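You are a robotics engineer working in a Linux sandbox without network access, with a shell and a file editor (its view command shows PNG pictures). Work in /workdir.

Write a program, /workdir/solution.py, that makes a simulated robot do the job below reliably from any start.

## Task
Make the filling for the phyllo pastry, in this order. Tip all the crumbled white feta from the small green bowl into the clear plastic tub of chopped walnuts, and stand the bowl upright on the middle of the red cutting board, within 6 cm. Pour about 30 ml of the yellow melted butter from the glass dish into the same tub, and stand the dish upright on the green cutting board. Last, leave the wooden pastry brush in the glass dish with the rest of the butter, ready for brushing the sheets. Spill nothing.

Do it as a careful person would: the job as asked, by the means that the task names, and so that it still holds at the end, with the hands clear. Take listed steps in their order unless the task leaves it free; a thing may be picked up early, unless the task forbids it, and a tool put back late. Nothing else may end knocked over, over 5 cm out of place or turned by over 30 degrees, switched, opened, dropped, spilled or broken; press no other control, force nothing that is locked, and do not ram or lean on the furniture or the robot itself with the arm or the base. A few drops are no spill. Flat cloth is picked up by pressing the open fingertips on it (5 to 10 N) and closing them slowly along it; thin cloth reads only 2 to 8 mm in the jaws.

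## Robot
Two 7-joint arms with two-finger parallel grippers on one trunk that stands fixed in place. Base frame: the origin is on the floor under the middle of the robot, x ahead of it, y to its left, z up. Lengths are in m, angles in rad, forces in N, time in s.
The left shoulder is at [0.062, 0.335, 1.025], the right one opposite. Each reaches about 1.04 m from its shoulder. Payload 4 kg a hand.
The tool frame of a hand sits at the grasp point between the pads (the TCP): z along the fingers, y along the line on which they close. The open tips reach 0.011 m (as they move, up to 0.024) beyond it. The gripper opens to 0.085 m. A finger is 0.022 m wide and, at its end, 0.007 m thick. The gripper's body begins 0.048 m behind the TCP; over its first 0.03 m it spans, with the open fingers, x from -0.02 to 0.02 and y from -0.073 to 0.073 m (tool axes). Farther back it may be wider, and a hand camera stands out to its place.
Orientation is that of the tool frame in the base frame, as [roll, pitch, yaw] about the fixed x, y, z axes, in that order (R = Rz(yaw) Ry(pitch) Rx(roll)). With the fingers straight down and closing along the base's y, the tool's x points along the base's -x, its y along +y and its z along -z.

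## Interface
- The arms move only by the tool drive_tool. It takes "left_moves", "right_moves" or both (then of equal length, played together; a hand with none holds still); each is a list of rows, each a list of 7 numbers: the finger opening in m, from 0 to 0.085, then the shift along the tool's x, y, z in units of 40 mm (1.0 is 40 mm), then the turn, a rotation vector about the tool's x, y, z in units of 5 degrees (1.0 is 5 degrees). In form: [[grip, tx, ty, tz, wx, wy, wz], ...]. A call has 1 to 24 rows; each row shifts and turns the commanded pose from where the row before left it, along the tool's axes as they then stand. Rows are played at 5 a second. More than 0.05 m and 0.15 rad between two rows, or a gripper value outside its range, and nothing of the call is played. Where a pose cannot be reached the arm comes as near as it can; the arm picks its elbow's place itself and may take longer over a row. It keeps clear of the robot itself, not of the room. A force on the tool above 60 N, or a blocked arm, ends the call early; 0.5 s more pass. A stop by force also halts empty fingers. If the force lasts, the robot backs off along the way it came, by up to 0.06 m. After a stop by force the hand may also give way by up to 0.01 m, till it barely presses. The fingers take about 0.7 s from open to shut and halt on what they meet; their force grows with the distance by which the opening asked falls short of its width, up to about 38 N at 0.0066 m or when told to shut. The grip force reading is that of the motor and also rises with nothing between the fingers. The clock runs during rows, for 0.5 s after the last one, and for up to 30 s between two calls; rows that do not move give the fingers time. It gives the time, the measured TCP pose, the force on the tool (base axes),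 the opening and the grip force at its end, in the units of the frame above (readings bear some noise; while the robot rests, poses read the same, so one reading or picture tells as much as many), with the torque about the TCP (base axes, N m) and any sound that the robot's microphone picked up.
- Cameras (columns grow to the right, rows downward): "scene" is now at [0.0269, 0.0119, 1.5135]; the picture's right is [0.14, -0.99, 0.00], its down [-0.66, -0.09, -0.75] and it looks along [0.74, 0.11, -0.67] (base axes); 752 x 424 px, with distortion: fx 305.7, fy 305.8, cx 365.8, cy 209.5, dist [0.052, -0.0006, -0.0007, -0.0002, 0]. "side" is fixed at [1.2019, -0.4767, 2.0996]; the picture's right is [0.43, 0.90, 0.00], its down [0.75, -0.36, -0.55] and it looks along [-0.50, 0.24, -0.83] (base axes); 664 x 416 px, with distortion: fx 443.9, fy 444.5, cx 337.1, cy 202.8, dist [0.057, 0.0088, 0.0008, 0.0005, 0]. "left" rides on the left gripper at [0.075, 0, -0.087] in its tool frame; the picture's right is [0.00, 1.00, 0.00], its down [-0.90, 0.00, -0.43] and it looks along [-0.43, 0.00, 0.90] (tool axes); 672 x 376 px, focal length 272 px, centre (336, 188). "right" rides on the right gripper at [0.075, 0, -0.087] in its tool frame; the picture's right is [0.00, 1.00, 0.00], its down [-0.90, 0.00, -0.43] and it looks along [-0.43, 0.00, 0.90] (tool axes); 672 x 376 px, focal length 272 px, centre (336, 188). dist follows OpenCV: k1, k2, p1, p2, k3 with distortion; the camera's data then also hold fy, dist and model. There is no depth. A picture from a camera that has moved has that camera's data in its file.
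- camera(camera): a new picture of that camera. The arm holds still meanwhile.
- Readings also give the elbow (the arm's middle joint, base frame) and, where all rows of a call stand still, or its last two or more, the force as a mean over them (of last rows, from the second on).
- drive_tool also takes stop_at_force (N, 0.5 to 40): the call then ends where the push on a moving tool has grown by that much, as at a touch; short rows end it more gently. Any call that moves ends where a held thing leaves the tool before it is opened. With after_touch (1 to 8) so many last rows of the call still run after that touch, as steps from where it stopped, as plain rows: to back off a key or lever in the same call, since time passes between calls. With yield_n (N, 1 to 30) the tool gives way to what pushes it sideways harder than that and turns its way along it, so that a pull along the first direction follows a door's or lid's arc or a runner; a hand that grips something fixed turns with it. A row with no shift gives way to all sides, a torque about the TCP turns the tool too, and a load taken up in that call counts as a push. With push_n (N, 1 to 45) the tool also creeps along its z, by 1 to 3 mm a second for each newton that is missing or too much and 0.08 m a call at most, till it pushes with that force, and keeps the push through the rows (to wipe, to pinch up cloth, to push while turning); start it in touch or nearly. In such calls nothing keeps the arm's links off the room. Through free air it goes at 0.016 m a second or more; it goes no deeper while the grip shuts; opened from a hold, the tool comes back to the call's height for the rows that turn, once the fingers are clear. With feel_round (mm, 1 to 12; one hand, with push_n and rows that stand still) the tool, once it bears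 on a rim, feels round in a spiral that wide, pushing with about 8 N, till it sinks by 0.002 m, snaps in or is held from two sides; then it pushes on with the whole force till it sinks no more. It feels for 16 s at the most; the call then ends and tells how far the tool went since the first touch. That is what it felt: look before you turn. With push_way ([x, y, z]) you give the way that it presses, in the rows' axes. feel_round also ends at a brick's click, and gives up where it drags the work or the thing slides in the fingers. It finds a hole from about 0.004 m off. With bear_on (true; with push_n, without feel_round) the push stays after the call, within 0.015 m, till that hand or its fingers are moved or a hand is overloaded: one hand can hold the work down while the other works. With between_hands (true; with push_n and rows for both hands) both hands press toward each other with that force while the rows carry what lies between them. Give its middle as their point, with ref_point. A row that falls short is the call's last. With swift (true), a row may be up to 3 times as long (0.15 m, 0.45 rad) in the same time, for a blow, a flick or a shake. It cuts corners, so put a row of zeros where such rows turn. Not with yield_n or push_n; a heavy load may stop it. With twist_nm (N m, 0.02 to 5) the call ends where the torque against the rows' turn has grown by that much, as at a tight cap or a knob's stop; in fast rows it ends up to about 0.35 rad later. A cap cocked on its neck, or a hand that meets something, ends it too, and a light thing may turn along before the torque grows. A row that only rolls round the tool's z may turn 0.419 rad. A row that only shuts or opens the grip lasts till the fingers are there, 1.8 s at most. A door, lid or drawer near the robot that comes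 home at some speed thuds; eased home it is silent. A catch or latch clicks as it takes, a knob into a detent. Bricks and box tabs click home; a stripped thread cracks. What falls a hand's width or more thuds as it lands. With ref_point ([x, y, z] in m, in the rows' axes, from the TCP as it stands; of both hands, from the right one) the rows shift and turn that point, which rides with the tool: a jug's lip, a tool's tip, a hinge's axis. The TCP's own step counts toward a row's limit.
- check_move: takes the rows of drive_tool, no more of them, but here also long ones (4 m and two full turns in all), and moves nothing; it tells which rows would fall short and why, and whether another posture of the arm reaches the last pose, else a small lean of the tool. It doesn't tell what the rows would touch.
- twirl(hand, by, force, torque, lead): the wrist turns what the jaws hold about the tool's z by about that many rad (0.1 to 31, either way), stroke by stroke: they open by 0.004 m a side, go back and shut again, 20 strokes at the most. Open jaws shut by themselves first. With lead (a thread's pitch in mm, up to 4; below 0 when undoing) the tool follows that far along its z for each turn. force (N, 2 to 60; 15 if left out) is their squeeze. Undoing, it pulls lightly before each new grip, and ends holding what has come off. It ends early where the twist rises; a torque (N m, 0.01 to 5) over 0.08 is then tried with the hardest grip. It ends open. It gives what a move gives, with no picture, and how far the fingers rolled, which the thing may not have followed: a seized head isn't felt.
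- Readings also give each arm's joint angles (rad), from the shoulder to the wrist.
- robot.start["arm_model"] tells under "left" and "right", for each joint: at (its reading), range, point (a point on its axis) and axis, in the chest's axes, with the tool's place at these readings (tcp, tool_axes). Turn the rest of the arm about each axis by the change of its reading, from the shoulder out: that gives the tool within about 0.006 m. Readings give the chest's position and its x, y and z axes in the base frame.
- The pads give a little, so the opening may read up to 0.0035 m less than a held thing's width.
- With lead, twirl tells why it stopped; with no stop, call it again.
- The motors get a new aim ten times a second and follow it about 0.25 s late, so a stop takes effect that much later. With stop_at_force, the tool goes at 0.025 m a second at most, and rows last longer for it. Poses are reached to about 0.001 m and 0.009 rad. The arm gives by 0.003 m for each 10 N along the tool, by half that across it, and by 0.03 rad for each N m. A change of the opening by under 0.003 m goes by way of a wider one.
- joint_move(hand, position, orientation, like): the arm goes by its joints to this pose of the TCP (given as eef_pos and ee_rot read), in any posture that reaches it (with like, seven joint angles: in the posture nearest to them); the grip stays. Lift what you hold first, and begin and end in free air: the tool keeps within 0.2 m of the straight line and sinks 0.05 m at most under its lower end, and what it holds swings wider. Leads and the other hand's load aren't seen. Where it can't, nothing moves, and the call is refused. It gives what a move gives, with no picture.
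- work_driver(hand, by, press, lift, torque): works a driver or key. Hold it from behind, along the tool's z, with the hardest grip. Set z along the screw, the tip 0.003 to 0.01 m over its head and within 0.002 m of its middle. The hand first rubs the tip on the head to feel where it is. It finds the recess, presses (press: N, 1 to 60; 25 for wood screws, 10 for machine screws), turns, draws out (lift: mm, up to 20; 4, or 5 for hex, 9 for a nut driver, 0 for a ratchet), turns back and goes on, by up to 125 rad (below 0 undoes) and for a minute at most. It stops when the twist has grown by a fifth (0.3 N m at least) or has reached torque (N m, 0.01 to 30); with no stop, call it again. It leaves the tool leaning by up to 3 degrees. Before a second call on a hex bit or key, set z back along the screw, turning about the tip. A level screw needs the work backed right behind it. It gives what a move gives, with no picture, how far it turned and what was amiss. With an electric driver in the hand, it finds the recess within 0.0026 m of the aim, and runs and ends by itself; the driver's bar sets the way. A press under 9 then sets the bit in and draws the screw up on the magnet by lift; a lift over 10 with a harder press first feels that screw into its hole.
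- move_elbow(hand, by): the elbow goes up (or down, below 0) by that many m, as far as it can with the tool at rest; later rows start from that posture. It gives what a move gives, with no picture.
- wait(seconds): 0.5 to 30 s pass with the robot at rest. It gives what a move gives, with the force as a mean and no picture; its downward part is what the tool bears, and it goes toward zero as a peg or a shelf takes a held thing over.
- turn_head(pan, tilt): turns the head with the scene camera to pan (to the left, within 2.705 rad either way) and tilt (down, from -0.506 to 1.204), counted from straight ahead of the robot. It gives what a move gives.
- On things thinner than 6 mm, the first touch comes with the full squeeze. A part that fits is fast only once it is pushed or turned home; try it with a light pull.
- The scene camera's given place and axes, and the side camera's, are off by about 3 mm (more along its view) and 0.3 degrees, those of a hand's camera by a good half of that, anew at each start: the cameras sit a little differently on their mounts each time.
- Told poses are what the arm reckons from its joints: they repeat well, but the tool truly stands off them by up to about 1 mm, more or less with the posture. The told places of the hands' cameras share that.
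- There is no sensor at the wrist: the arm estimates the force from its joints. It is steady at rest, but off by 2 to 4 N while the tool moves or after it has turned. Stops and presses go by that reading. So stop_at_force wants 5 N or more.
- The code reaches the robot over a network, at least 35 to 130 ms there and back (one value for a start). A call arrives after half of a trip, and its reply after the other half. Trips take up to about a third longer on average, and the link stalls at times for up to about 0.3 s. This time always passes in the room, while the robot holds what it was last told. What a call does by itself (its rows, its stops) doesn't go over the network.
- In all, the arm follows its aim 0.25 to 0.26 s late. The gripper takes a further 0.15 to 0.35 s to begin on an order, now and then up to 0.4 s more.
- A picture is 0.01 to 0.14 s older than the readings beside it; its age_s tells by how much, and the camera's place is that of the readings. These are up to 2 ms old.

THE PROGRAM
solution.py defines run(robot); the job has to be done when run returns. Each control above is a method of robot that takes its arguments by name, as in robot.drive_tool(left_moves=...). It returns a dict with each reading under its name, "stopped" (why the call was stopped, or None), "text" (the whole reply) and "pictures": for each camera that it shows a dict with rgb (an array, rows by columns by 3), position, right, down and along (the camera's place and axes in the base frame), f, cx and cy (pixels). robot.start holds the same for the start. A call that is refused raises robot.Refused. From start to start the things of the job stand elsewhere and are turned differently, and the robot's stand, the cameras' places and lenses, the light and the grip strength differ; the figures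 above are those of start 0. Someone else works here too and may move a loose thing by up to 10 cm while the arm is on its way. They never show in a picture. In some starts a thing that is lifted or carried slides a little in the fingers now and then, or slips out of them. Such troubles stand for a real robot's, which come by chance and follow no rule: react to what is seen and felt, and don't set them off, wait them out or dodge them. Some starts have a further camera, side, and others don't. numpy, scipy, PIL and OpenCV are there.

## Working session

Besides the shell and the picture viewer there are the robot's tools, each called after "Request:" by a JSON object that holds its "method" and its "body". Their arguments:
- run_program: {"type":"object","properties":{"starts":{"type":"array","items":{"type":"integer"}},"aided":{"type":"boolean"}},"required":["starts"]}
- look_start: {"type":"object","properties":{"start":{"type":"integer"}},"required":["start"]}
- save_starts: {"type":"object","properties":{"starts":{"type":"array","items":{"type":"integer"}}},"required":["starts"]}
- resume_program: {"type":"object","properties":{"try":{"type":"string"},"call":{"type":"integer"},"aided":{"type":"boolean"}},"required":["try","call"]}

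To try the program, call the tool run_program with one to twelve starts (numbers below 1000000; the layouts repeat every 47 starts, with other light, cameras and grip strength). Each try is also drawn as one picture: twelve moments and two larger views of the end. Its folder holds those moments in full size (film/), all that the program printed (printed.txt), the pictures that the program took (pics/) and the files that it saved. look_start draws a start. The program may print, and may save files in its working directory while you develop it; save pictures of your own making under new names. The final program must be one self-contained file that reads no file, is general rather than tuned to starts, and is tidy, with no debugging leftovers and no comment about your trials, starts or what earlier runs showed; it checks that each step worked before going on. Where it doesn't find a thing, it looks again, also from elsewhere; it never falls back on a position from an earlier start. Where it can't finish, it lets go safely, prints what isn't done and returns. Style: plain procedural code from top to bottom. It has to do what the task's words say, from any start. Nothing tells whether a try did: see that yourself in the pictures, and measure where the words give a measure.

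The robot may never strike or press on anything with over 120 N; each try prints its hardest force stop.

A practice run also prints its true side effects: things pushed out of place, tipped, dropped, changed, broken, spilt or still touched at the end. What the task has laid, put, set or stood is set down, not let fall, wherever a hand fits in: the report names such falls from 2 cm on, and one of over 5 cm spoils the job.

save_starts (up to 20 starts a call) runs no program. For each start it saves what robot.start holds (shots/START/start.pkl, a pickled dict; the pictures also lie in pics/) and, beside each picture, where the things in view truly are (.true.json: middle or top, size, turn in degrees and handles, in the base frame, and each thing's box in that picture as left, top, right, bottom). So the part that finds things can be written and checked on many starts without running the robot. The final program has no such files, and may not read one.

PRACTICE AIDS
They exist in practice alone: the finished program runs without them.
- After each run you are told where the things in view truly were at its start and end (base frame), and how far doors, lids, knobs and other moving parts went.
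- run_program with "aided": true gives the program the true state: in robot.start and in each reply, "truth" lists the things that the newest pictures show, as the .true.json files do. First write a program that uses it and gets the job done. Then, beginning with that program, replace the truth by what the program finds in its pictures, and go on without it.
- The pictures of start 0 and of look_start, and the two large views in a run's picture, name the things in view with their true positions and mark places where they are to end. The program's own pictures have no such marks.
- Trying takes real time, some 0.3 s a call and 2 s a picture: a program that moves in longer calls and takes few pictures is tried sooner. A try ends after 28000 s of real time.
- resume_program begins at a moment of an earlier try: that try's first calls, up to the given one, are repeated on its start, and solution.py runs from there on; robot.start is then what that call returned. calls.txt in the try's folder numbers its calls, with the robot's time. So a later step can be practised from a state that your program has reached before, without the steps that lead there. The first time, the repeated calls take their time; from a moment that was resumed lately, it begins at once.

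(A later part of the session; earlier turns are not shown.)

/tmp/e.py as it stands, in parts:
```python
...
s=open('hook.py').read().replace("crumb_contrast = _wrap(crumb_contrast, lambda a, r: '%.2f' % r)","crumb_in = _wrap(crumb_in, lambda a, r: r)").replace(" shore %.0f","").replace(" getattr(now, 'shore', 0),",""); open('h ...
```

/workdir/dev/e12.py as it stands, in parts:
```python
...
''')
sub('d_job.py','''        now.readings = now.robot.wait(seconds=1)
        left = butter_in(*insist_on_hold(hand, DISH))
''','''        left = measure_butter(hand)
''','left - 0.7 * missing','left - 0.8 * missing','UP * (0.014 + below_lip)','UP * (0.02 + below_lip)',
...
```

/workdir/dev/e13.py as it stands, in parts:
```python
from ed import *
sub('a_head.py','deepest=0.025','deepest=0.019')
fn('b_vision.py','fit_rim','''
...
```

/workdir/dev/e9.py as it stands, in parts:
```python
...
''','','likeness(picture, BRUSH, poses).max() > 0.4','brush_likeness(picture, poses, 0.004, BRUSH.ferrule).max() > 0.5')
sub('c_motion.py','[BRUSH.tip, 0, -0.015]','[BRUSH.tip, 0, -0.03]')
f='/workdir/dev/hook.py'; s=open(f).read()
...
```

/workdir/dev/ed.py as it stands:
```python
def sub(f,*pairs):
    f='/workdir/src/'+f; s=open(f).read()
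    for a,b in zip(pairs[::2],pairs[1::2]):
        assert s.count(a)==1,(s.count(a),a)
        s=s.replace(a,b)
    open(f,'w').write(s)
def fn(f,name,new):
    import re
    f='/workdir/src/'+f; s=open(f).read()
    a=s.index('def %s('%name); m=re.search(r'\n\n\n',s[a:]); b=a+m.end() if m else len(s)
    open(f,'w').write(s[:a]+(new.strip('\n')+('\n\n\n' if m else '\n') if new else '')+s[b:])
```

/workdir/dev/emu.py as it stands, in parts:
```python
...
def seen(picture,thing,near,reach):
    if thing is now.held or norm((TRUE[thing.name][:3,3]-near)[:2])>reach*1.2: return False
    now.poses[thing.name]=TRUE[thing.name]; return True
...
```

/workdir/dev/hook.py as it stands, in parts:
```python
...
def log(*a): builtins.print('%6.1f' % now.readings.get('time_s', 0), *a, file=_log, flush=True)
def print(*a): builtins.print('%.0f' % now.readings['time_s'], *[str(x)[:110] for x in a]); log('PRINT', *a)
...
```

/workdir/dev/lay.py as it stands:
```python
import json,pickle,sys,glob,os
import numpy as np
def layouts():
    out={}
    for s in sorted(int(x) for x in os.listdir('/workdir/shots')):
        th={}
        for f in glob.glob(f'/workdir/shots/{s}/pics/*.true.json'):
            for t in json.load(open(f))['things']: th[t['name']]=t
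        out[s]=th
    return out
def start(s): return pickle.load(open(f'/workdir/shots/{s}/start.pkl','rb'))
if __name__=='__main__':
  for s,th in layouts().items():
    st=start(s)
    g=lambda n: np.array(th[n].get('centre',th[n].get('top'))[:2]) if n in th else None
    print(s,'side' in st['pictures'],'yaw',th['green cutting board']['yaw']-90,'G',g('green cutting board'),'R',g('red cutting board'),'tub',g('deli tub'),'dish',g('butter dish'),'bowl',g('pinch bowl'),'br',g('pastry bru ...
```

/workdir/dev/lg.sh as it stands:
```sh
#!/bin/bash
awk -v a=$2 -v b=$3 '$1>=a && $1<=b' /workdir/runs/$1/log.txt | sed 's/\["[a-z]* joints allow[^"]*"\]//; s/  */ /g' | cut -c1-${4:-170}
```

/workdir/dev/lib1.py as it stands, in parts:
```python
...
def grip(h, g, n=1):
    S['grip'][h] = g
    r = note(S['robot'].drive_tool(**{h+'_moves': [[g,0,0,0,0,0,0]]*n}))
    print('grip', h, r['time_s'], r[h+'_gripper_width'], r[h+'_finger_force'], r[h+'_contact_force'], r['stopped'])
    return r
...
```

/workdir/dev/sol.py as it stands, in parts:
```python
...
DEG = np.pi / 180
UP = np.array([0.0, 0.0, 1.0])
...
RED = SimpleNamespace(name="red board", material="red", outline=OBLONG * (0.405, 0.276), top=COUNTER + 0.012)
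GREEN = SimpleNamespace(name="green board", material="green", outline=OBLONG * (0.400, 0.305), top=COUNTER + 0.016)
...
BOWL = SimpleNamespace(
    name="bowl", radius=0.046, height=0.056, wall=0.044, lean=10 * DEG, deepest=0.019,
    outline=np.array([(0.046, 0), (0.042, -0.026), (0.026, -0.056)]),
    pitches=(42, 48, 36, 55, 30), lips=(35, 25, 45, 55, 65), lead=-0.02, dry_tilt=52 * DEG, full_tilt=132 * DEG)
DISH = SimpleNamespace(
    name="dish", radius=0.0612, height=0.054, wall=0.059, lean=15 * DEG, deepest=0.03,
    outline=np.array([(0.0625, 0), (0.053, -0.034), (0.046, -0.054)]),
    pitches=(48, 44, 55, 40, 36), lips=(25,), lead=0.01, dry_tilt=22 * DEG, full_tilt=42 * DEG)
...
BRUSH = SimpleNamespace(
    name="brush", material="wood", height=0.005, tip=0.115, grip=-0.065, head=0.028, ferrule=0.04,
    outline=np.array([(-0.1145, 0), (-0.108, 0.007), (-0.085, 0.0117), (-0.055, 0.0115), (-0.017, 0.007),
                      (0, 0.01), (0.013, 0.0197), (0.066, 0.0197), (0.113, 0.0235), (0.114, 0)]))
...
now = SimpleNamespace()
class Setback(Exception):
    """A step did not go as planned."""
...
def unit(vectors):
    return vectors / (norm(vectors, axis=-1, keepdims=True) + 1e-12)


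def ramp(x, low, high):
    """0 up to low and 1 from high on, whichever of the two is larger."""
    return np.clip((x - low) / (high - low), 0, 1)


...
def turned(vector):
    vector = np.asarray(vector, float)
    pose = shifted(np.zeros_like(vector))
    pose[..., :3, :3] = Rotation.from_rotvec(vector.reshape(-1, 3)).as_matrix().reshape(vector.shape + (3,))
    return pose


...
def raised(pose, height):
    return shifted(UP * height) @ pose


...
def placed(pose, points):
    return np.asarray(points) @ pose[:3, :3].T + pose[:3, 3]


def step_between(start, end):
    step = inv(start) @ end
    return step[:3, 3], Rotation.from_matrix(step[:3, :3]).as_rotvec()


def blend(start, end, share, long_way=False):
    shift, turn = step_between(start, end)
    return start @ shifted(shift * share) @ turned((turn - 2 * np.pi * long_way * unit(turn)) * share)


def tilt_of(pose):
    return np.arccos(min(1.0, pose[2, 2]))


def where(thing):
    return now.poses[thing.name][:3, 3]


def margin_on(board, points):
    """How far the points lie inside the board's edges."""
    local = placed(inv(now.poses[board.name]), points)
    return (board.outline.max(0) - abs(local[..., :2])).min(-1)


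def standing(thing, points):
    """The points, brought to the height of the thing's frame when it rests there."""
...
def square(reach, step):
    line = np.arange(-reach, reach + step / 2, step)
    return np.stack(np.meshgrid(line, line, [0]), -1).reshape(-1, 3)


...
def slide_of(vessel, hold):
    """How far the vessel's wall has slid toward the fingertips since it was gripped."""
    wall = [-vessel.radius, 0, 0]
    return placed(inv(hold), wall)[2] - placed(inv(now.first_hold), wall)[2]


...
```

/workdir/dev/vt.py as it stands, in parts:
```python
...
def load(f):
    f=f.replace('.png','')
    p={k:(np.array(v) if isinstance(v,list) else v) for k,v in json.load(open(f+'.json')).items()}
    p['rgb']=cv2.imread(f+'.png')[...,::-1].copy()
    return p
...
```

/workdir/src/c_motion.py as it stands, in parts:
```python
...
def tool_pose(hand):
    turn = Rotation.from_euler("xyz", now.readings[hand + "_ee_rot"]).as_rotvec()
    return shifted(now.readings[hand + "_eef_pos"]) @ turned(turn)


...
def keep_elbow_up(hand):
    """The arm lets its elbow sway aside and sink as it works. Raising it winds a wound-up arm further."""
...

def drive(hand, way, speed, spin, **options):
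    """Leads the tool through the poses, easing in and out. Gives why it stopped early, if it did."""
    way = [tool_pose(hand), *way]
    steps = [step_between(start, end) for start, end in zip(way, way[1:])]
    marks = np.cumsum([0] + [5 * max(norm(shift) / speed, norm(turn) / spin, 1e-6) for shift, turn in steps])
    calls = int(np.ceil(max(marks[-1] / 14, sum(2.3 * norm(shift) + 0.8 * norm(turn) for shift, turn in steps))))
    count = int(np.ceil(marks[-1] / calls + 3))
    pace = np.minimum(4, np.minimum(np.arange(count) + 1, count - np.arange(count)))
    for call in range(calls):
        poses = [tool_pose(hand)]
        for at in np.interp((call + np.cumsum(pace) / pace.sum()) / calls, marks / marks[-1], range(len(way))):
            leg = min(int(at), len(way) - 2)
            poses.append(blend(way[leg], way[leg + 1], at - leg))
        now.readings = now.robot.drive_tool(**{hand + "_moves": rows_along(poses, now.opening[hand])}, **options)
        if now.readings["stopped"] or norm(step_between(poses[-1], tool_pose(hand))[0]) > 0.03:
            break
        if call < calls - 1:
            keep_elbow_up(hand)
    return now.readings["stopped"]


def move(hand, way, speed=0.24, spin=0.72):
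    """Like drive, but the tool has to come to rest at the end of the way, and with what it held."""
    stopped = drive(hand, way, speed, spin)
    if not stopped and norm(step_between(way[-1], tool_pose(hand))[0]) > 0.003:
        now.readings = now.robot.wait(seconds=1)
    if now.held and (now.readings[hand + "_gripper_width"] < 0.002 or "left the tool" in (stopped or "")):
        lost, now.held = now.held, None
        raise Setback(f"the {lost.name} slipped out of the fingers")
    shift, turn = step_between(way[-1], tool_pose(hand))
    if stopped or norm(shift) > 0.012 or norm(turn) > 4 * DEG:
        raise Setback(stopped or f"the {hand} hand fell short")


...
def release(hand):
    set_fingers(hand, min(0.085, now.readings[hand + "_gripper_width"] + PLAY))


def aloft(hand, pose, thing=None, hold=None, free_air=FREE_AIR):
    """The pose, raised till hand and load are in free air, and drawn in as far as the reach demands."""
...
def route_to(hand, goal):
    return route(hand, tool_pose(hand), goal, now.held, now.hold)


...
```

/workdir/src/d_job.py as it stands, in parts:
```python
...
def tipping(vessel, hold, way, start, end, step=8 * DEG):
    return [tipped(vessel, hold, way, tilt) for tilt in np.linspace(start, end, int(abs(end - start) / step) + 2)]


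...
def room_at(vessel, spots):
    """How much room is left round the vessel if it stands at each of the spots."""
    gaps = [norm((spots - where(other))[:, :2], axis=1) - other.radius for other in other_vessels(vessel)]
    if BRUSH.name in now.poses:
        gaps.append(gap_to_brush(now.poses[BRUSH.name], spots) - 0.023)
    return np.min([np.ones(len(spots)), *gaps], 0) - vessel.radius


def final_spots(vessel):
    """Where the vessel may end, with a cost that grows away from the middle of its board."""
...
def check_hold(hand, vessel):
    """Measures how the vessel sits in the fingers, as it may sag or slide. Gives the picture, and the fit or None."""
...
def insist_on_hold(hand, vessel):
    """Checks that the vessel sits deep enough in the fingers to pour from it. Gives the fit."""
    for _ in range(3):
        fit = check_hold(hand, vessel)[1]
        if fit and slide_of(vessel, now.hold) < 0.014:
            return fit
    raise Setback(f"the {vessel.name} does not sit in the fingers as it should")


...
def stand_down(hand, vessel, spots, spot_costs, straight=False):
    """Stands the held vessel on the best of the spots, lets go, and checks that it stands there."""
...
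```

```bash
cd /workdir/dev && ./lg.sh 026_start81 120 215 200
```

```text
 120.2 drive r [0.5127, 0.2724, 1.1477] [1.4 0.8 0.2 0.9 1. 1.2 0.2] el 1.31 F 3 w 0.0048 19.5 IN bowl [-26. -39. 44.] tilt 84 
 122.9 drive r [0.5658, 0.2311, 1.155] [ 0.8 0.7 -0.2 0.7 0.4 1.1 0.5] el 1.35 F 4 w 0.0045 19.0 IN bowl [-27. -37. 44.] tilt 40 
 125.5 drive r [0.5937, 0.2118, 1.123] [ 0.4 0.9 -0.6 0.7 -0.2 1.2 0.6] el 1.30 F 4 w 0.0045 18.8 IN bowl [-27. -35. 44.] tilt 5 
 128.2 move_ r [0.5936, 0.2116, 1.1227] [ 0.5 0.8 -0. 0.7 -0.7 1.2 0.8] el 1.31 F 4 w 0.0045 19.0 IN bowl [-26. -36. 44.] tilt 5 ['right hand out of reach, approached as far as the arm can']
 130.2 drive r [0.6611, -0.0232, 1.119] [ 0.1 0.6 -0. 1.1 -0.7 1.2 1. ] el 1.37 F 5 w 0.0045 18.8 IN bowl [-27. -36. 44.] tilt 5 
 133.0 drive r [0.6515, -0.2039, 1.0474] [-0.2 0.5 -0. 1.4 -0.9 1.1 1.4] el 1.39 F 5 w 0.0045 19.1 IN bowl [-27. -36. 44.] tilt 5 
 135.6 SEE 12 check_hold bowl s 0.67 slide 11 V 0.0 tilt 1.7 true 5 err [-0.5 2.6 0.3]
 135.6 SEE 12 recognise brush False 
 135.6 drive r [0.6526, -0.2103, 1.0341] [-0.2 0.6 -0. 1.4 -0.9 1.1 1.4] el 1.38 F 4 w 0.0045 19.3 IN bowl [-27. -37. 45.] tilt 4 
 138.1 drive r [0.653, -0.2105, 1.0223] [-0.2 0.6 0. 1.5 -0.9 1.1 1.4] el 1.38 F 3 w 0.0045 19.3 IN bowl [-26. -38. 43.] tilt 5 stopped in row 9 (right hand): the force on the tool changed by as much 
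 140.6 drive r [0.653, -0.21, 1.0222] [-0.2 0.6 0. 1.5 -0.9 1.1 1.4] el 1.38 F 3 w 0.0228 0.1 IN bowl [-26. -38. 47.] tilt 0 
 142.0 drive r [0.6487, -0.2362, 1.0747] [-0.2 0.5 0. 1.4 -0.8 1.2 1.3] el 1.39 F 2 w 0.0228 0.2 
 144.1 SEE 13 recognise bowl True [ 0.623 -0.167 1.008] err 2.2
 144.1 drive r [0.557, -0.2149, 1.1126] [-0.1 0.1 -0. 2. -1. 0.7 1.4] el 1.44 F 3 w 0.0228 0.0 
 146.3 SEE 14 recognise bowl True [ 0.624 -0.167 1.008] err 2.1
 146.3 SEE 14 crumb_in False
 146.3 drive r [0.5441, -0.162, 1.1142] [ 0.9 0. 0.3 2. 0.9 0.6 -1.3] el 1.45 F 3 w 0.0228 0.0 
 150.8 SEE 15 recognise bowl True [ 0.624 -0.167 1.008] err 1.9
 150.8 SEE 15 crumb_in False
 150.8 SEE 15 feta_in_bowl False
 150.8 drive r [0.5587, -0.3524, 1.1526] [ 0.7 -0. 0.5 1.8 0.5 0.8 -0.7] el 1.45 F 2 w 0.0228 0.1 
 153.6 drive r [0.4951, -0.5291, 1.1986] [ 0.4 -0. 0.7 1.6 0.2 1.1 -0.3] el 1.45 F 2 w 0.0228 0.1 
 155.8 drive r [0.3597, -0.6604, 1.2502] [ 0.1 0. 1. 1.3 -0. 1.4 0. ] el 1.44 F 2 w 0.0228 0.1 
 158.1 drive l [0.4525, 0.479, 1.1984] [-0.5 -0.1 -0.1 1.6 -0. 1.1 0. ] el 1.44 F 3 w 0.0852 0.1 
 160.4 drive l [0.4483, 0.2779, 1.1464] [-0.2 -0.2 -0.3 1.9 -0.2 0.9 0.2] el 1.43 F 3 w 0.0852 0.1 
 162.7 SEE 16 recognise tub True [0.499 0.268 1.023] err 0.6
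 162.7 drive l [0.6217, 0.1683, 1.183] [-0.1 0.2 -0.4 1.5 0.1 0.7 -0.1] el 1.44 F 2 w 0.0852 0.0 
 165.4 drive l [0.7579, 0.0191, 1.2231] [ 0.2 0.6 -0.4 0.9 0.4 0.8 -0.2] el 1.38 F 2 w 0.0852 0.1 
 167.7 SEE 17 glimpse dish True [1.018 0.032 0.994] err 4.6
 167.7 drive l [0.9324, 0.0593, 1.0916] [ 0.2 1. -0.3 0.6 0.4 0.6 -0.1] el 1.26 F 2 w 0.0852 0.1 
 170.4 SEE 18 recognise dish True [1.011 0.033 0.994] err 2.7
 170.4 drive l [0.9378, 0.0027, 1.0322] [ 0.2 1.1 -0.5 0.7 0.4 0.4 0.3] el 1.22 F 1 w 0.0261 0.0 
 173.1 move_ l [0.9378, 0.003, 1.0326] [ 0.3 1. -0.1 0.7 -0.3 0.4 0.7] el 1.24 F 1 w 0.0261 0.1 ['left hand out of reach, approached as far as the arm can']
 175.6 SEE 19 recognise dish True [1.012 0.033 0.994] err 2.5
 175.6 drive l [0.9744, -0.0088, 0.9893] [ 0.3 1.2 -0.1 0.4 -0.3 0.5 0.7] el 1.16 F 3 w 0.0261 0.0 
 178.1 drive l [0.9746, -0.0078, 0.9902] [ 0.3 1.2 -0.1 0.4 -0.3 0.5 0.7] el 1.16 F 4 w 0.0105 22.0 
 179.3 drive l [0.9672, -0.0062, 0.9966] [ 0.3 1.2 -0.1 0.4 -0.3 0.5 0.7] el 1.18 F 3 w 0.0099 22.1 IN dish [-30. -46. 22.] tilt 3 
 183.0 PRINT Setback: the left hand fell short
 183.0 drive l [0.9324, 0.0042, 1.103] [ 0.3 1. -0. 0.6 -0.2 0.6 0.6] el 1.25 F 2 w 0.0099 21.7 IN dish [-31. -46. 22.] tilt 2 
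 186.5 drive l [0.8574, 0.2698, 1.0979] [-0.4 0.8 -0.6 1.2 -0.4 0.4 1.3] el 1.33 F 3 w 0.0099 22.6 IN dish [-30. -46. 22.] tilt 2 
 190.2 move_ l [0.8578, 0.2696, 1.0972] [-0.2 0.7 -0.1 1.2 -1. 0.6 1.6] el 1.35 F 2 w 0.0099 22.3 IN dish [-31. -46. 22.] tilt 2 ['left hand out of reach, approached as far as the arm can']
 192.2 drive l [0.7103, 0.4304, 1.033] [-0.7 0.6 -0.3 1.7 -1.3 0.7 2.2] el 1.38 F 2 w 0.0075 21.6 IN dish [-34. -46. 29.] tilt 5 
 195.8 SEE 20 check_hold dish s 0.46 slide 6 V 103.8 tilt 4.9 true 5 err [ 0.2 -0.5 -3.3]
 195.8 SEE 20 recognise brush False 
 195.8 drive l [0.7075, 0.4296, 1.0255] [-0.7 0.6 -0.3 1.7 -1.4 0.6 2.4] el 1.38 F 3 w 0.0075 22.0 IN dish [-35. -45. 28.] tilt 0 
 198.5 drive l [0.7073, 0.4292, 1.0098] [-0.7 0.6 -0.3 1.7 -1.4 0.6 2.5] el 1.37 F 2 w 0.0075 21.7 IN dish [-34. -46. 28.] tilt 1 stopped in row 12 (left hand): the force on the tool changed by as muc
 201.6 drive l [0.7072, 0.4292, 1.0097] [-0.7 0.6 -0.3 1.7 -1.4 0.6 2.5] el 1.37 F 2 w 0.0252 0.0 IN dish [-34. -46. 28.] tilt 0 
 202.8 drive l [0.6701, 0.4394, 1.0536] [-0.8 0.5 -0.3 1.8 -1.3 0.7 2.4] el 1.40 F 2 w 0.0252 0.1 
 204.8 SEE 21 recognise dish True [0.745 0.472 1.01 ] err 2.0
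 204.8 drive l [0.5967, 0.3217, 1.1112] [-0.2 0.1 0. 1.9 -0.9 0.5 1.3] el 1.44 F 2 w 0.0252 0.0 
 207.5 drive l [0.4475, 0.2752, 1.1457] [-0.3 -0.2 -0.3 1.9 -0.2 0.9 0.2] el 1.43 F 1 w 0.0252 0.0 
 209.8 SEE 22 recognise tub True [0.499 0.268 1.023] err 0.7
 209.8 drive l [0.6961, 0.4609, 1.1313] [-0.3 0.4 -0.2 1.3 0.1 0.9 -0.1] el 1.41 F 2 w 0.0252 0.1 
 212.8 SEE 23 recognise dish True [0.747 0.471 1.01 ] err 0.8
 212.8 drive l [0.7067, 0.4748, 1.104] [ 0. 0.4 0.1 1.4 0.4 0.7 -0.9] el 1.41 F 1 w 0.0252 0.1 
```

```bash
cd /workdir && cat > dev/sl2.py <<'E'
import re,glob,sys,numpy as np
for d in sorted(glob.glob('/workdir/runs/%s*/log.txt'%(sys.argv[1] if len(sys.argv)>1 else '0'))):
    last=None;out=[]
    for l in open(d):
        m=re.search(r'^\s*([\d.]+).* w ([-\d.]+) ([\d.]+) IN (\w+) \[([-\d. ]+)\] tilt (\d+)',l)
        if m:
            x=(float(m[1]),float(m[2])*1000,float(m[3]),m[4],np.array([float(x) for x in m[5].split()]),int(m[6]))
            if last is None: t0=x[0]
            if last and x[2]>5 and (np.linalg.norm(x[4]-last[4])>4.5 and (x[3]=='brush' or last[1]-x[1]>0.3 or x[1]<5.5)): out.append('%s@%.0f %s w%.1f>%.1f T%d'%(x[3][:2],x[0]-t0,(x[4]-last[4]).astype(int).tolist(),last[1],x[1],x[5]))
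            last=x
        elif re.search(r' (drive|joint) ',l): last=None
    if out: print(d.split('/')[3],' | '.join(out[:7]).replace(', ',','))
E
python3 dev/sl2.py | cut -c1-260 | tail -60; ls -d runs/* | wc -l
```

```text
014_start8 bo@3 [-3,-1,4] w6.8>4.8 T1 | br@2 [-7,1,9] w21.2>20.8 T41 | br@6 [2,0,-5] w20.8>20.8 T42
017_start0 bo@2 [-58,-43,55] w7.6>0.0 T0 | bo@5 [-4,2,5] w7.2>6.0 T1 | br@2 [-4,0,4] w20.8>20.8 T4
017_start6 bo@28 [-5,-2,5] w6.8>4.9 T6 | bo@34 [-11,-4,7] w4.9>4.2 T10
018_start0 bo@5 [-1,0,6] w8.4>7.6 T0 | bo@12 [3,0,5] w7.6>6.8 T48 | bo@125 [-3,-1,4] w5.2>4.4 T11 | bo@129 [1,5,-7] w4.4>5.2 T21
018_start6 br@2 [-1,0,5] w20.9>20.9 T3
020_start13 br@2 [-29,49,119] w21.1>0.0 T0 | di@6 [1,0,5] w8.4>7.2 T3 | di@10 [2,1,7] w7.2>6.0 T5
020_start17 br@2 [-2,-1,5] w21.1>20.9 T5 | br@8 [3,1,-5] w20.9>20.9 T0
020_start18 bo@9 [1,0,5] w8.8>7.6 T6 | br@2 [-1,1,11] w21.2>20.9 T9 | br@10 [1,0,-7] w20.9>20.9 T40
020_start21 br@2 [-38,39,74] w20.8>0.0 T0 | di@50 [2,-1,4] w7.2>6.4 T2 | br@2 [-4,-1,4] w21.2>20.8 T4
023_start13 br@8 [0,-1,-5] w20.9>20.9 T0
023_start27 bo@2 [-33,-39,55] w7.5>0.0 T0 | di@2 [-52,29,67] w8.8>0.0 T0
023_start48 bo@2 [-59,-63,79] w6.7>0.0 T0
024_start48 br@2 [1,-1,6] w20.8>20.8 T4 | br@8 [-1,0,-6] w20.8>20.8 T0 | bo@5 [2,1,6] w8.0>7.1 T5 | bo@5 [-8,0,-27] w7.6>0.0 T50
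024_start55 br@2 [-123,-16,46] w20.8>0.0 T0
024_start57 di@7 [6,0,-4] w9.1>7.2 T18
024_start69 br@2 [-51,17,27] w21.2>0.0 T0 | br@5 [1,0,-6] w20.9>20.9 T0 | br@5 [1,-1,-7] w20.9>20.9 T1
024_start81 bo@35 [-2,-2,5] w7.5>6.3 T6
024_start95 bo@5 [-280,22,163] w7.5>0.0 T63
025_start48 di@5 [3,0,6] w8.0>6.7 T6 | br@8 [0,-1,6] w21.2>20.8 T23
025_start55 di@6 [2,-1,6] w9.6>8.3 T4
025_start57 bo@15 [-3,-1,4] w6.4>4.5 T9 | br@2 [30,76,133] w20.8>0.0 T0 | br@7 [-1,1,6] w20.8>20.8 T4 | br@13 [-1,0,6] w20.8>20.8 T12 | br@18 [-1,1,8] w20.8>20.8 T50 | br@20 [1,-1,-17] w20.8>20.8 T40
025_start68 br@2 [-43,9,109] w20.8>0.0 T0 | br@2 [-1,0,5] w20.8>20.8 T4
025_start69 bo@5 [-3,1,5] w7.5>6.7 T1
025_start77 br@2 [3,-11,116] w21.2>0.0 T0 | bo@10 [-2,0,5] w7.6>6.3 T3 | bo@40 [-5,-2,7] w5.3>4.0 T9 | bo@43 [-5,-3,3] w4.0>4.0 T9 | di@80 [2,-4,12] w5.3>4.8 T8
026_start55 di@12 [2,-1,4] w9.6>8.3 T5 | br@17 [4,0,-6] w20.8>20.8 T26
026_start57 br@2 [-29,-55,118] w21.1>0.0 T0
026_start77 bo@8 [-6,0,14] w7.1>4.0 T7 | bo@13 [-5,-4,5] w4.0>4.0 T9 | bo@16 [-117,-60,48] w4.0>0.0 T110
026_start81 bo@8 [-5,1,9] w7.5>5.1 T5 | di@13 [-3,0,7] w9.9>7.5 T5 | br@5 [-4,0,7] w21.3>20.7 T7 | br@20 [3,1,-5] w20.7>20.7 T25
98
```

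```bash
cd /workdir && awk '$0 ~ /17[5-9]\.|18[0-7]\./' runs/026_start81/calls.txt | cut -c1-600 | head -12; ls runs/026_start81; cd dev; cat emu.py | head -150
```

```text
103 175.6 s move_elbow
104 175.7 s camera
105 178.1 s drive_tool
106 179.3 s drive_tool
107 181.3 s drive_tool
108 183.0 s wait
109 186.5 s drive_tool
110 186.7 s check_move
calls.txt
film
film.png
log.txt
meta.pkl
pics
printed.txt
solution.py
"""Kinematic mock of the robot; vision replaced by truth."""
import sys, builtins, numpy as np
from lay import layouts, start
import sol
from sol import *
np.set_printoptions(precision=2,suppress=True,linewidth=200)
AM=start(1)['arm_model']
def rot(a,t):
    K=np.array([[0,-a[2],a[1]],[a[2],0,-a[0]],[-a[1],a[0],0]]); return np.eye(3)+np.sin(t)*K+(1-np.cos(t))*K@K
M={h:dict(at=np.array(m['at']),ax=unit(np.array(m['axis'])),pt=np.array(m['point'])+[0,0,1.025],tcp=np.array(m['tcp'])+[0,0,1.025],R=Rotation.from_matrix(np.array(m['tool_axes']).T).as_matrix(),lim=np.array(m['range'])) for h,m in AM.items()}
def fk(h,q):
    m=M[h]; R=np.eye(3); t=np.zeros(3); A=[];P=[]
    for i in range(7):
        A.append(R@m['ax'][i]); P.append(R@m['pt'][i]+t)
        r=rot(m['ax'][i],q[i]-m['at'][i]); t=t+R@(m['pt'][i]-r@m['pt'][i]); R=R@r
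    T=np.eye(4); T[:3,:3]=R@m['R']; T[:3,3]=R@m['tcp']+t
    return T,np.array(A),np.array(P)
def err(T,G):
    R=G[:3,:3]@T[:3,:3].T; v=np.array([R[2,1]-R[1,2],R[0,2]-R[2,0],R[1,0]-R[0,1]])/2; s=norm(v)
    return np.r_[G[:3,3]-T[:3,3], v/(s+1e-12)*np.arctan2(s,(np.trace(R)-1)/2)]
def ik(h,q,G,it=8):
    lim=M[h]['lim']
    for _ in range(it):
        T,A,P=fk(h,q); e=err(T,G)
        if norm(e)<2e-4: break
        J=np.vstack([np.cross(A,T[:3,3]-P).T,0.3*A.T]); e[3:]*=0.3; e*=min(1,0.05/norm(e))
        for _ in range(3):
            d=J.T@np.linalg.solve(J@J.T+1e-4*np.eye(6),e)
            out=((q+d<lim[:,0])&(q<=lim[:,0]+1e-6))|((q+d>lim[:,1])&(q>=lim[:,1]-1e-6))
            if not out.any(): break
            J[:,out]=0
        q=np.clip(q+d,lim[:,0],lim[:,1])
    return q
class Mock:
    class Refused(Exception): pass
    def __init__(s,st,verbose):
        s.q={h:np.array(st[h+'_joint angles']) for h in M}; s.w={h:0.085 for h in M}; s.v=verbose; s.t=0; s.low=9; s.j3=0; s.short=0; s.n={}; s.gap=9;s.body=9;s.dev=np.zeros((2,3))
        s.start=s.read()
    def read(s,name=None,h=None):
        r={'stopped':None,'text':'','head pan, tilt':[0,0],'time_s':s.t}
        for k in M:
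            T,A,P=fk(k,s.q[k]); r[k+'_eef_pos']=T[:3,3]; r[k+'_ee_rot']=Rotation.from_matrix(T[:3,:3]).as_euler('xyz'); r[k+'_joint angles']=list(s.q[k]); r[k+'_elbow']=P[3]; r[k+'_gripper_width']=s.w[k]
        if name:
            s.n[name]=s.n.get(name,0)+1
            if s.v: builtins.print('%5.0f'%s.t,name,h[0],r[h+'_eef_pos'],np.round(s.q[h],1),'el %.2f'%r[h+'_elbow'][2],now.held.name if now.held else '','body %.2f'%s.body,'short',s.short)
        return r
    def play(s,h,rows,real):
        q=s.q[h]; T=fk(h,q)[0]; ok=True
        for row in rows:
            G=T@shifted(np.array(row[1:4])*0.04)@turned(np.array(row[4:])*5*DEG)
            n=int(max(norm(row[1:4])*0.04/0.05,norm(row[4:])*5*DEG/0.15))+1
            if real and n>1: raise s.Refused('row too long')
            for k in range(n):
                g=blend(T,G,(k+1)/n); q=ik(h,q,g); F,A,P=fk(h,q); e=err(F,g)
                if norm(e[:3])>0.005 or norm(e[3:])>0.03: ok=False
                if real and s.t>8:
                    s.low=min(s.low,P[3,2]); s.j3=max(s.j3,abs(q[2]))
                    pts=np.vstack([np.linspace(P[1],P[3],12),np.linspace(P[3],P[5],8)])
                    for v in (TUB,BOWL,DISH):
                        if v is not now.held:
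                            o=pts-TRUE[v.name][:3,3]; s.gap=min(s.gap,(np.hypot(np.maximum(0,norm(o[:,:2],axis=1)-v.radius),np.maximum(0,o[:,2]))-0.05).min())
                    c=(F@inv(now.hold) if now.held else F)[:3,3]; s.body=min(s.body,norm(pts[:12]-c,axis=1).min()-0.11)
            T=G
            if not ok and not real: break
        return q,ok
    def drive_tool(s,left_moves=None,right_moves=None,stop_at_force=None):
        h='left' if left_moves else 'right'; rows=left_moves or right_moves
        if len(rows)>24: raise s.Refused('rows')
        s.q[h],ok=s.play(h,rows,True); s.short+=not ok; s.w[h]=rows[-1][0] or (s.w[h] if now.held else s.w[h]-0.018); s.t+=len(rows)/5+0.6
        return s.read('drive',h)
    def check_move(s,left_moves=None,right_moves=None):
        h='left' if left_moves else 'right'; assert len(left_moves or right_moves)<=24
        ok=s.play(h,left_moves or right_moves,False)[1]; s.n['chkfail']=s.n.get('chkfail',0)+(not ok)
        return {'text':'every row is in reach' if ok else ''}
    def wait(s,seconds): s.t+=seconds; return s.read()
    def null(s,h,q,G,grad):
        T,A,P=fk(h,q); J=np.vstack([np.cross(A,T[:3,3]-P).T,A.T]); n=np.linalg.svd(J)[2][-1]
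        return ik(h,np.clip(q+0.04*n*np.sign(n@grad(q,A,P)),*M[h]['lim'].T),G)
    def joint_move(s,hand,position,orientation,like):
        G=shifted(position)@turned(Rotation.from_euler('xyz',orientation).as_rotvec()); like=np.array(like,float); q=ik(hand,like,G,200)
        for _ in range(60): q=s.null(hand,q,G,lambda q,A,P: like-q)
        if norm(err(fk(hand,q)[0],G))>0.01: raise s.Refused('joint_move')
        if norm(err(fk(hand,s.q[hand])[0],G))<0.02:
            e=np.array([err(G,fk(hand,x)[0]) for x in np.linspace(s.q[hand],q,7)]); d=np.array([-e[:,2].min()*1000,norm(e[:,:2],axis=1).max()*1000,norm(e[:,3:5],axis=1).max()/DEG])
            if s.v: builtins.print('dev',d)
            k=int(now.held is not None); s.dev[k]=np.maximum(s.dev[k],d)
        s.t+=(1+2.5*abs(q-s.q[hand]).max())*(s.t>0); s.q[hand]=q; return s.read('joint',hand)
    def move_elbow(s,hand,by):
        q=s.q[hand]; G,_,P=fk(hand,q); z0=z=P[3,2]
        for _ in range(80):
            q2=s.null(hand,q,G,lambda q,A,P: by*np.r_[np.cross(A[:3],P[3]-P[:3])[:,2],0,0,0,0]); z2=fk(hand,q2)[2][3,2]
            if (z2-z)*np.sign(by)<1e-4 or abs(np.sin(q[1:3]).prod())<0.2 or abs(z2-z0)>abs(by): break
            q,z=q2,z2
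        s.q[hand]=q; s.t+=2; return s.read('elbow',hand)
TRUE={}
def setup(th,rng=None):
    c=lambda n: np.array(th[n].get('centre',th[n].get('top')))
    now.poses={}
    TRUE[RED.name]=now.poses[RED.name]=shifted(c('red cutting board'))@yawed(th['red cutting board']['yaw']*DEG)@shifted([0.02,0,0])
    TRUE[GREEN.name]=now.poses[GREEN.name]=shifted(c('green cutting board'))@yawed(th['green cutting board']['yaw']*DEG)@shifted([0.012,0,0])
    for v,n in ((TUB,'deli tub'),(BOWL,'pinch bowl'),(DISH,'butter dish'),(BRUSH,'pastry brush')):
        TRUE[v.name]=shifted(standing(v,c(n)+(rng.uniform(-0.05,0.05,3) if rng and v is TUB else 0)))@yawed(th[n]['yaw']*DEG*(v is BRUSH))
    if rng and WIDE:
        base=dict(TRUE)
        for _ in range(200):
            for v in (TUB,BOWL,DISH,BRUSH):
                TRUE[v.name]=shifted(standing(v,base[v.name][:3,3]+rng.uniform(-1,1,3)*(0.01 if v is TUB else 0.07 if v is BRUSH else 0.04)))@yawed(rng.uniform(0,7)*(v is BRUSH))
            now.poses=dict(TRUE)
            if all(room_at(v,where(v)[None])[0]>0.02 and abs(margin_on(RED,where(v)))>0.05 for v in (TUB,BOWL,DISH)): break
        else: TRUE.update(base)
import os; WIDE=os.environ.get('WIDE')
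def seen(picture,thing,near,reach):
    if thing is now.held or norm((TRUE[thing.name][:3,3]-near)[:2])>reach*1.2: return False
    now.poses[thing.name]=TRUE[thing.name]; return True
sol.recognise=sol.glimpse=seen
sol.take_picture=sol.head_picture=lambda c:{'a':1}
sol.recognise_board=lambda p,b: now.poses.__setitem__(b.name,TRUE[b.name])
sol.check_hold=lambda h,v:({'a':1},True)
sol.past_load=lambda h,p:p
sol.crumb_in=lambda *a:False
sol.outline_likeness=lambda *a:np.ones(1)
sol.measure_butter=lambda h: 90 if now.butter_at_first else 120
_sf=sol.set_fingers
def sf(hand,opening):
    if opening and now.held:
        T=tool_pose(hand)@inv(now.hold); TRUE[now.held.name]=T if now.held is BRUSH else shifted(standing(now.held,T[:3,3]))
    return _sf(hand,opening)
sol.set_fingers=sf
L=layouts()
def go(a,verbose=False):
    n,_,seed=a.partition(':'); n=int(n)
    setup(L[n],seed and np.random.default_rng(int(seed)+100*n)); r=Mock(start(n),verbose); msgs=[]
    sol.print=lambda m:(msgs.append(m[9:50]),verbose and builtins.print(m))
    tub=TRUE['tub'][:2,3].copy(); sol.run(r)
    return '%5s tub %s t %3.0f low %.2f j3 %.1f gap %.2f body %.2f short %d joint %d elbow %d chk %d %s %s'%(a,tub,r.t,r.low,r.j3,r.gap,r.body,r.short,r.n['joint'],r.n.get('elbow',0),r.n['chkfail'],' '.join('%.0f'%x for x in r.dev.ravel()),msgs or '')
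if __name__=='__main__':
    if sys.argv[1]=='-v': builtins.print(go(sys.argv[2],True))
    else:
        from multiprocessing import Pool
        with Pool() as p:
            for x in p.imap(go,sys.argv[1:]): builtins.print(x,flush=True)
```

```bash
cd /workdir/dev && cat > d1.py <<'E'
import pickle,glob,numpy as np
from sol import *
R=[]
for f in sorted(glob.glob('/workdir/runs/02[56]*/meta.pkl')):
    ev=pickle.load(open(f,'rb'))
    for a,b in zip(ev,ev[1:]):
        if a['f']=='check_hold' and b['hold'] is not None:
            v=BOWL if a['held']=='bowl' else DISH; h=a['args'][0]; now.first_hold=b['first_hold']
            c=[-0.011,0,0.024]
            R.append((v.name,a['readings'][h+'_gripper_width']*1000,-placed(b['hold'],c)[2]*1000,-placed(b['first_hold'],c)[2]*1000,slide_of(v,b['hold'])*1000,f[14:25]))
for n in ('bowl','dish'):
    X=np.array([r[1:5] for r in R if r[0]==n])
    for lo in np.arange(3.9,11,0.6):
        m=(X[:,0]>=lo)&(X[:,0]<lo+0.6)
        if m.any(): print(n,'w %.1f n %d depth %.1f..%.1f..%.1f slide %.1f..%.1f'%(lo+0.3,m.sum(),*np.percentile(X[m,1],[0,50,100]),X[m,3].min(),X[m,3].max()))
print([r for r in R if '77' in r[5] and r[0]=='bowl'])
E
python3 d1.py; grep -n -B3 "brush slipped" ../runs/026_start55/log.txt | cut -c1-200
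```

```text
bowl w 4.2 n 3 depth 3.8..5.0..11.0 slide 5.5..13.0
bowl w 4.8 n 4 depth 6.9..9.0..11.7 slide 6.1..13.4
bowl w 5.4 n 2 depth 13.4..13.5..13.7 slide 5.9..6.3
bowl w 6.0 n 4 depth 12.1..16.0..20.8 slide -0.8..6.8
bowl w 6.6 n 12 depth 11.0..17.1..22.6 slide -2.7..9.4
bowl w 7.2 n 12 depth 11.4..18.0..21.6 slide -2.6..9.7
bowl w 7.8 n 37 depth 12.9..18.9..26.3 slide -8.6..7.5
bowl w 8.4 n 2 depth 15.9..16.2..16.6 slide 1.7..4.8
bowl w 9.0 n 3 depth 18.5..18.6..19.3 slide -0.5..0.8
dish w 4.8 n 1 depth 12.1..12.1..12.1 slide 17.7..17.7
dish w 5.4 n 2 depth 20.0..20.0..20.1 slide 10.0..10.2
dish w 6.0 n 11 depth 19.1..21.0..23.0 slide 8.4..12.1
dish w 6.6 n 7 depth 21.2..24.0..24.9 slide 6.9..10.7
dish w 7.2 n 10 depth 25.2..25.9..28.2 slide 2.1..4.9
dish w 7.8 n 49 depth 18.4..28.7..32.1 slide -5.7..8.4
dish w 8.4 n 70 depth 21.6..27.3..30.4 slide -2.2..9.4
dish w 9.0 n 24 depth 23.3..27.1..30.6 slide -0.9..6.1
dish w 9.6 n 3 depth 28.3..28.5..29.5 slide -0.9..1.9
dish w 10.2 n 11 depth 23.0..30.0..32.1 slide -6.3..5.0
dish w 10.8 n 1 depth 30.4..30.4..30.4 slide -4.9..-4.9
[('bowl', 7.6, np.float64(18.212212513364783), np.float64(18.711347307231954), np.float64(-0.07786471843673412), '025_start77'), ('bowl', 6.3, np.float64(14.074084769972405), np.float64(18.711347307231954), np.float64(4.083686605553641), '025_start77'), ('bowl', 6.3, np.float64(11.113088834875489), np.float64(18.711347307231954), np.float64(7.2727987848415045), '025_start77'), ('bowl', 4.0, np.float64(3.7638042294743173), np.float64(18.711347307231954), np.float64(12.96688450417505), '025_start77'), ('bowl', 7.1000000000000005, np.float64(17.66985219630796), np.float64(18.711347307231954), np.float64(2.5524903183921905), '026_start77'), ('bowl', 4.0, np.float64(5.045032422229506), np.float64(18.711347307231954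), np.float64(10.485979635878634), '026_start77'), ('bowl', 4.0, np.float64(10.999401547411791), np.float64(18.711347307231954), np.float64(5.530871375899793), '026_start77')]
134- 250.0    drive l [0.7438, -0.0966, 0.9767] [ 0.6  0.9 -0.1  0.7  0.2  1.  -0.3] el 1.27 F 3 w 0.0413 0.0   
135- 252.4    drive l [0.743, -0.0978, 0.9783] [ 0.6  0.9 -0.1  0.7  0.2  1.  -0.3] el 1.27 F 4 w 0.0211 26.8   
136- 253.8    drive l [0.7429, -0.097, 1.0231] [ 0.6  0.9 -0.1  0.6  0.2  1.1 -0.3] el 1.27 F 1 w 0.0 14.2 IN brush [-82.   2.  29.] tilt 0  
137: 255.7 PRINT Setback: the brush slipped out of the fingers
```

```bash
cd /workdir/dev && python3 - <<'E'
from ed import *
sub('a_head.py',
'wall=0.044, lean=10 * DEG, deepest=0.019,','wall=0.044, lean=10 * DEG, deepest=0.019, least_width=0.0058,',
'wall=0.059, lean=15 * DEG, deepest=0.03,','wall=0.059, lean=15 * DEG, deepest=0.03, least_width=0.0061,')
sub('c_motion.py',
'''def drive(hand, way, speed, spin, **options):
''','''def feel_load(hand):
    """Checks the grip. Between flat pads, a curved wall reads thinner as it slides toward their tips."""
    width = now.readings[hand + "_gripper_width"]
    if width < 0.002 or "left the tool" in (now.readings["stopped"] or ""):
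        lost, now.held = now.held, None
        raise Setback(f"the {lost.name} slipped out of the fingers")
    if now.needs_firm_grip and width < now.held.least_width:
        raise Setback(f"the {now.held.name} has slid in the fingers")


def drive(hand, way, speed, spin, **options):
''',
'''        if now.readings["stopped"] or norm(step_between(poses[-1]''','''        if now.held:
            feel_load(hand)
        if now.readings["stopped"] or norm(step_between(poses[-1]''',
'''    if now.held and (now.readings[hand + "_gripper_width"] < 0.002 or "left the tool" in (stopped or "")):
        lost, now.held = now.held, None
        raise Setback(f"the {lost.name} slipped out of the fingers")
''','',
'''come to rest at the end of the way, and with what it held."""''','''come to rest at the end of the way."""')
fn('d_job.py','insist_on_hold','''
def insist_on_hold(hand, vessel):
    """Like check_hold, but the vessel has to be seen. Gives the fit."""
    for _ in range(3):
        fit = check_hold(hand, vessel)[1]
        if fit:
            return fit
    raise Setback(f"the {vessel.name} does not sit in the fingers as it should")
''')
sub('d_job.py',
'''    move(hand, [blend(grip, aloft(hand, grip, vessel, now.hold), 0.2)], 0.03)
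''','''    drive(hand, [blend(grip, aloft(hand, grip, vessel, now.hold), 0.2)], 0.03, 0.2)
''',
'''    keep_elbow_up(hand)
    move(hand, tipping(BOWL, now.hold, way, BOWL.dry_tilt, BOWL.full_tilt), 0.1, 0.2)
''','''    keep_elbow_up(hand)
    now.needs_firm_grip = False
    move(hand, tipping(BOWL, now.hold, way, BOWL.dry_tilt, BOWL.full_tilt), 0.1, 0.2)
''',
'''    move(hand, [aloft(hand, tool_pose(hand), vessel, now.hold)], 0.05)
    if pours:
        pour(hand)
''','''    now.needs_firm_grip = True
    move(hand, [aloft(hand, tool_pose(hand), vessel, now.hold)], 0.05)
    if pours:
        pour(hand)
    now.needs_firm_grip = False
''',
'held=None, hold=None, first_hold=None, holder=None, dead_ends=[],','held=None, hold=None, first_hold=None, holder=None, needs_firm_grip=False, dead_ends=[],',
'''def carry_options(''','''def interim_spots(vessel, near):
    """Where the vessel may stand for a while, with a cost that grows with the way, and is high where it is to end."""
    offsets = square(0.135, 0.045) * [1, 0.55, 0]
    spots = standing(vessel, np.vstack([where(vessel)] + [placed(now.poses[b.name], offsets) for b in (RED, GREEN)]))
    at_end = norm((spots - where(RED))[:, :2], axis=1) < 0.08 if vessel is BOWL else margin_on(GREEN, spots) > 0
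    costs = 5 * norm(spots - near, axis=1) + 2 * at_end
    return spots, np.where(room_at(vessel, spots) > 0.01, costs + ramp(room_at(vessel, spots), 0.04, 0.01), np.inf)


def carry_options(''')
fn('d_job.py','let_go','''
def let_go():
    """Sets down whatever is held, the brush where it lay and a vessel on a free spot nearby, and opens the fingers."""
    hand, thing, now.needs_firm_grip = now.holder, now.held, False
    if thing is BRUSH:
        move(hand, route_to(hand, raised(now.poses[BRUSH.name] @ now.hold, 0.002)), 0.1)
    elif thing:
        pose = tool_pose(hand) @ inv(now.hold)
        level = pose @ turned(unit(np.cross(UP, pose[2, :3])) * tilt_of(pose))
        drive(hand, [aloft(hand, level @ now.hold, thing, now.hold)], 0.05, 0.3)
        stand_down(hand, thing, *(final_spots(thing) if now.poured[thing.name] else interim_spots(thing, pose[:3, 3])))
    now.held = None
    for hand in sorted(now.out):
        if now.opening[hand] == 0:
            release(hand)
''')
E
./build.sh; awk 'length>120{print FILENAME": "FNR}' sol.py; cat all.sh wide.sh fl.sh; nproc
```

```text
#!/bin/bash
export OMP_NUM_THREADS=1
python3 emu.py $(seq 0 34) $(for l in 1 5 10 22 15 30; do for s in 1 2 3 4 5 6; do echo $l:$s; done; done) > emu.out
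awk '{low=$0; sub(/.*low /,"",low); j=$0; sub(/.*j3 /,"",j); g=$0; sub(/.*gap /,"",g);b=$0; sub(/.*body /,"",b)} low+0<1.15 || j+0>2.9 || g+0<0.04 || b+0<0.03 || !/short 0/ || /\[.[a-z ]+[a-z]/' emu.out | cut -c1-220
#!/bin/bash
export OMP_NUM_THREADS=1
WIDE=1 python3 emu.py $(for l in $(seq 0 34) 1 1 15; do for s in 1 2 3 4; do echo $l:$((s+${1:-10})); done; done) > emu.out
awk '{low=$0; sub(/.*low /,"",low); j=$0; sub(/.*j3 /,"",j); g=$0; sub(/.*gap /,"",g);b=$0; sub(/.*body /,"",b)} low+0<1.15 || j+0>2.5 || g+0<0.04 || b+0<0.03 || !/short 0/ || /\[.[a-z ]+[a-z]/' emu.out | cut -c1-220
#!/bin/bash
OMP_NUM_THREADS=1 python3 emu.py -v $1 | sed 's/  */ /g; s/\[ /[/g; s/body.*//' | awk '{s=$0; sub(/^[^[]*\[[^[]*\[/,"",s); split(s,a," "); j=a[3]<0?-a[3]:a[3]; if (j>1.6&&!n&&$1>8){print b; print l; n=1} if(n&&n++<='${2:-5}')print; b=l; l=$0}'; echo
2  File "<stdin>", line 81
    ''')
    ^
SyntaxError: unterminated triple-quoted string literal (detected at line 81)
```

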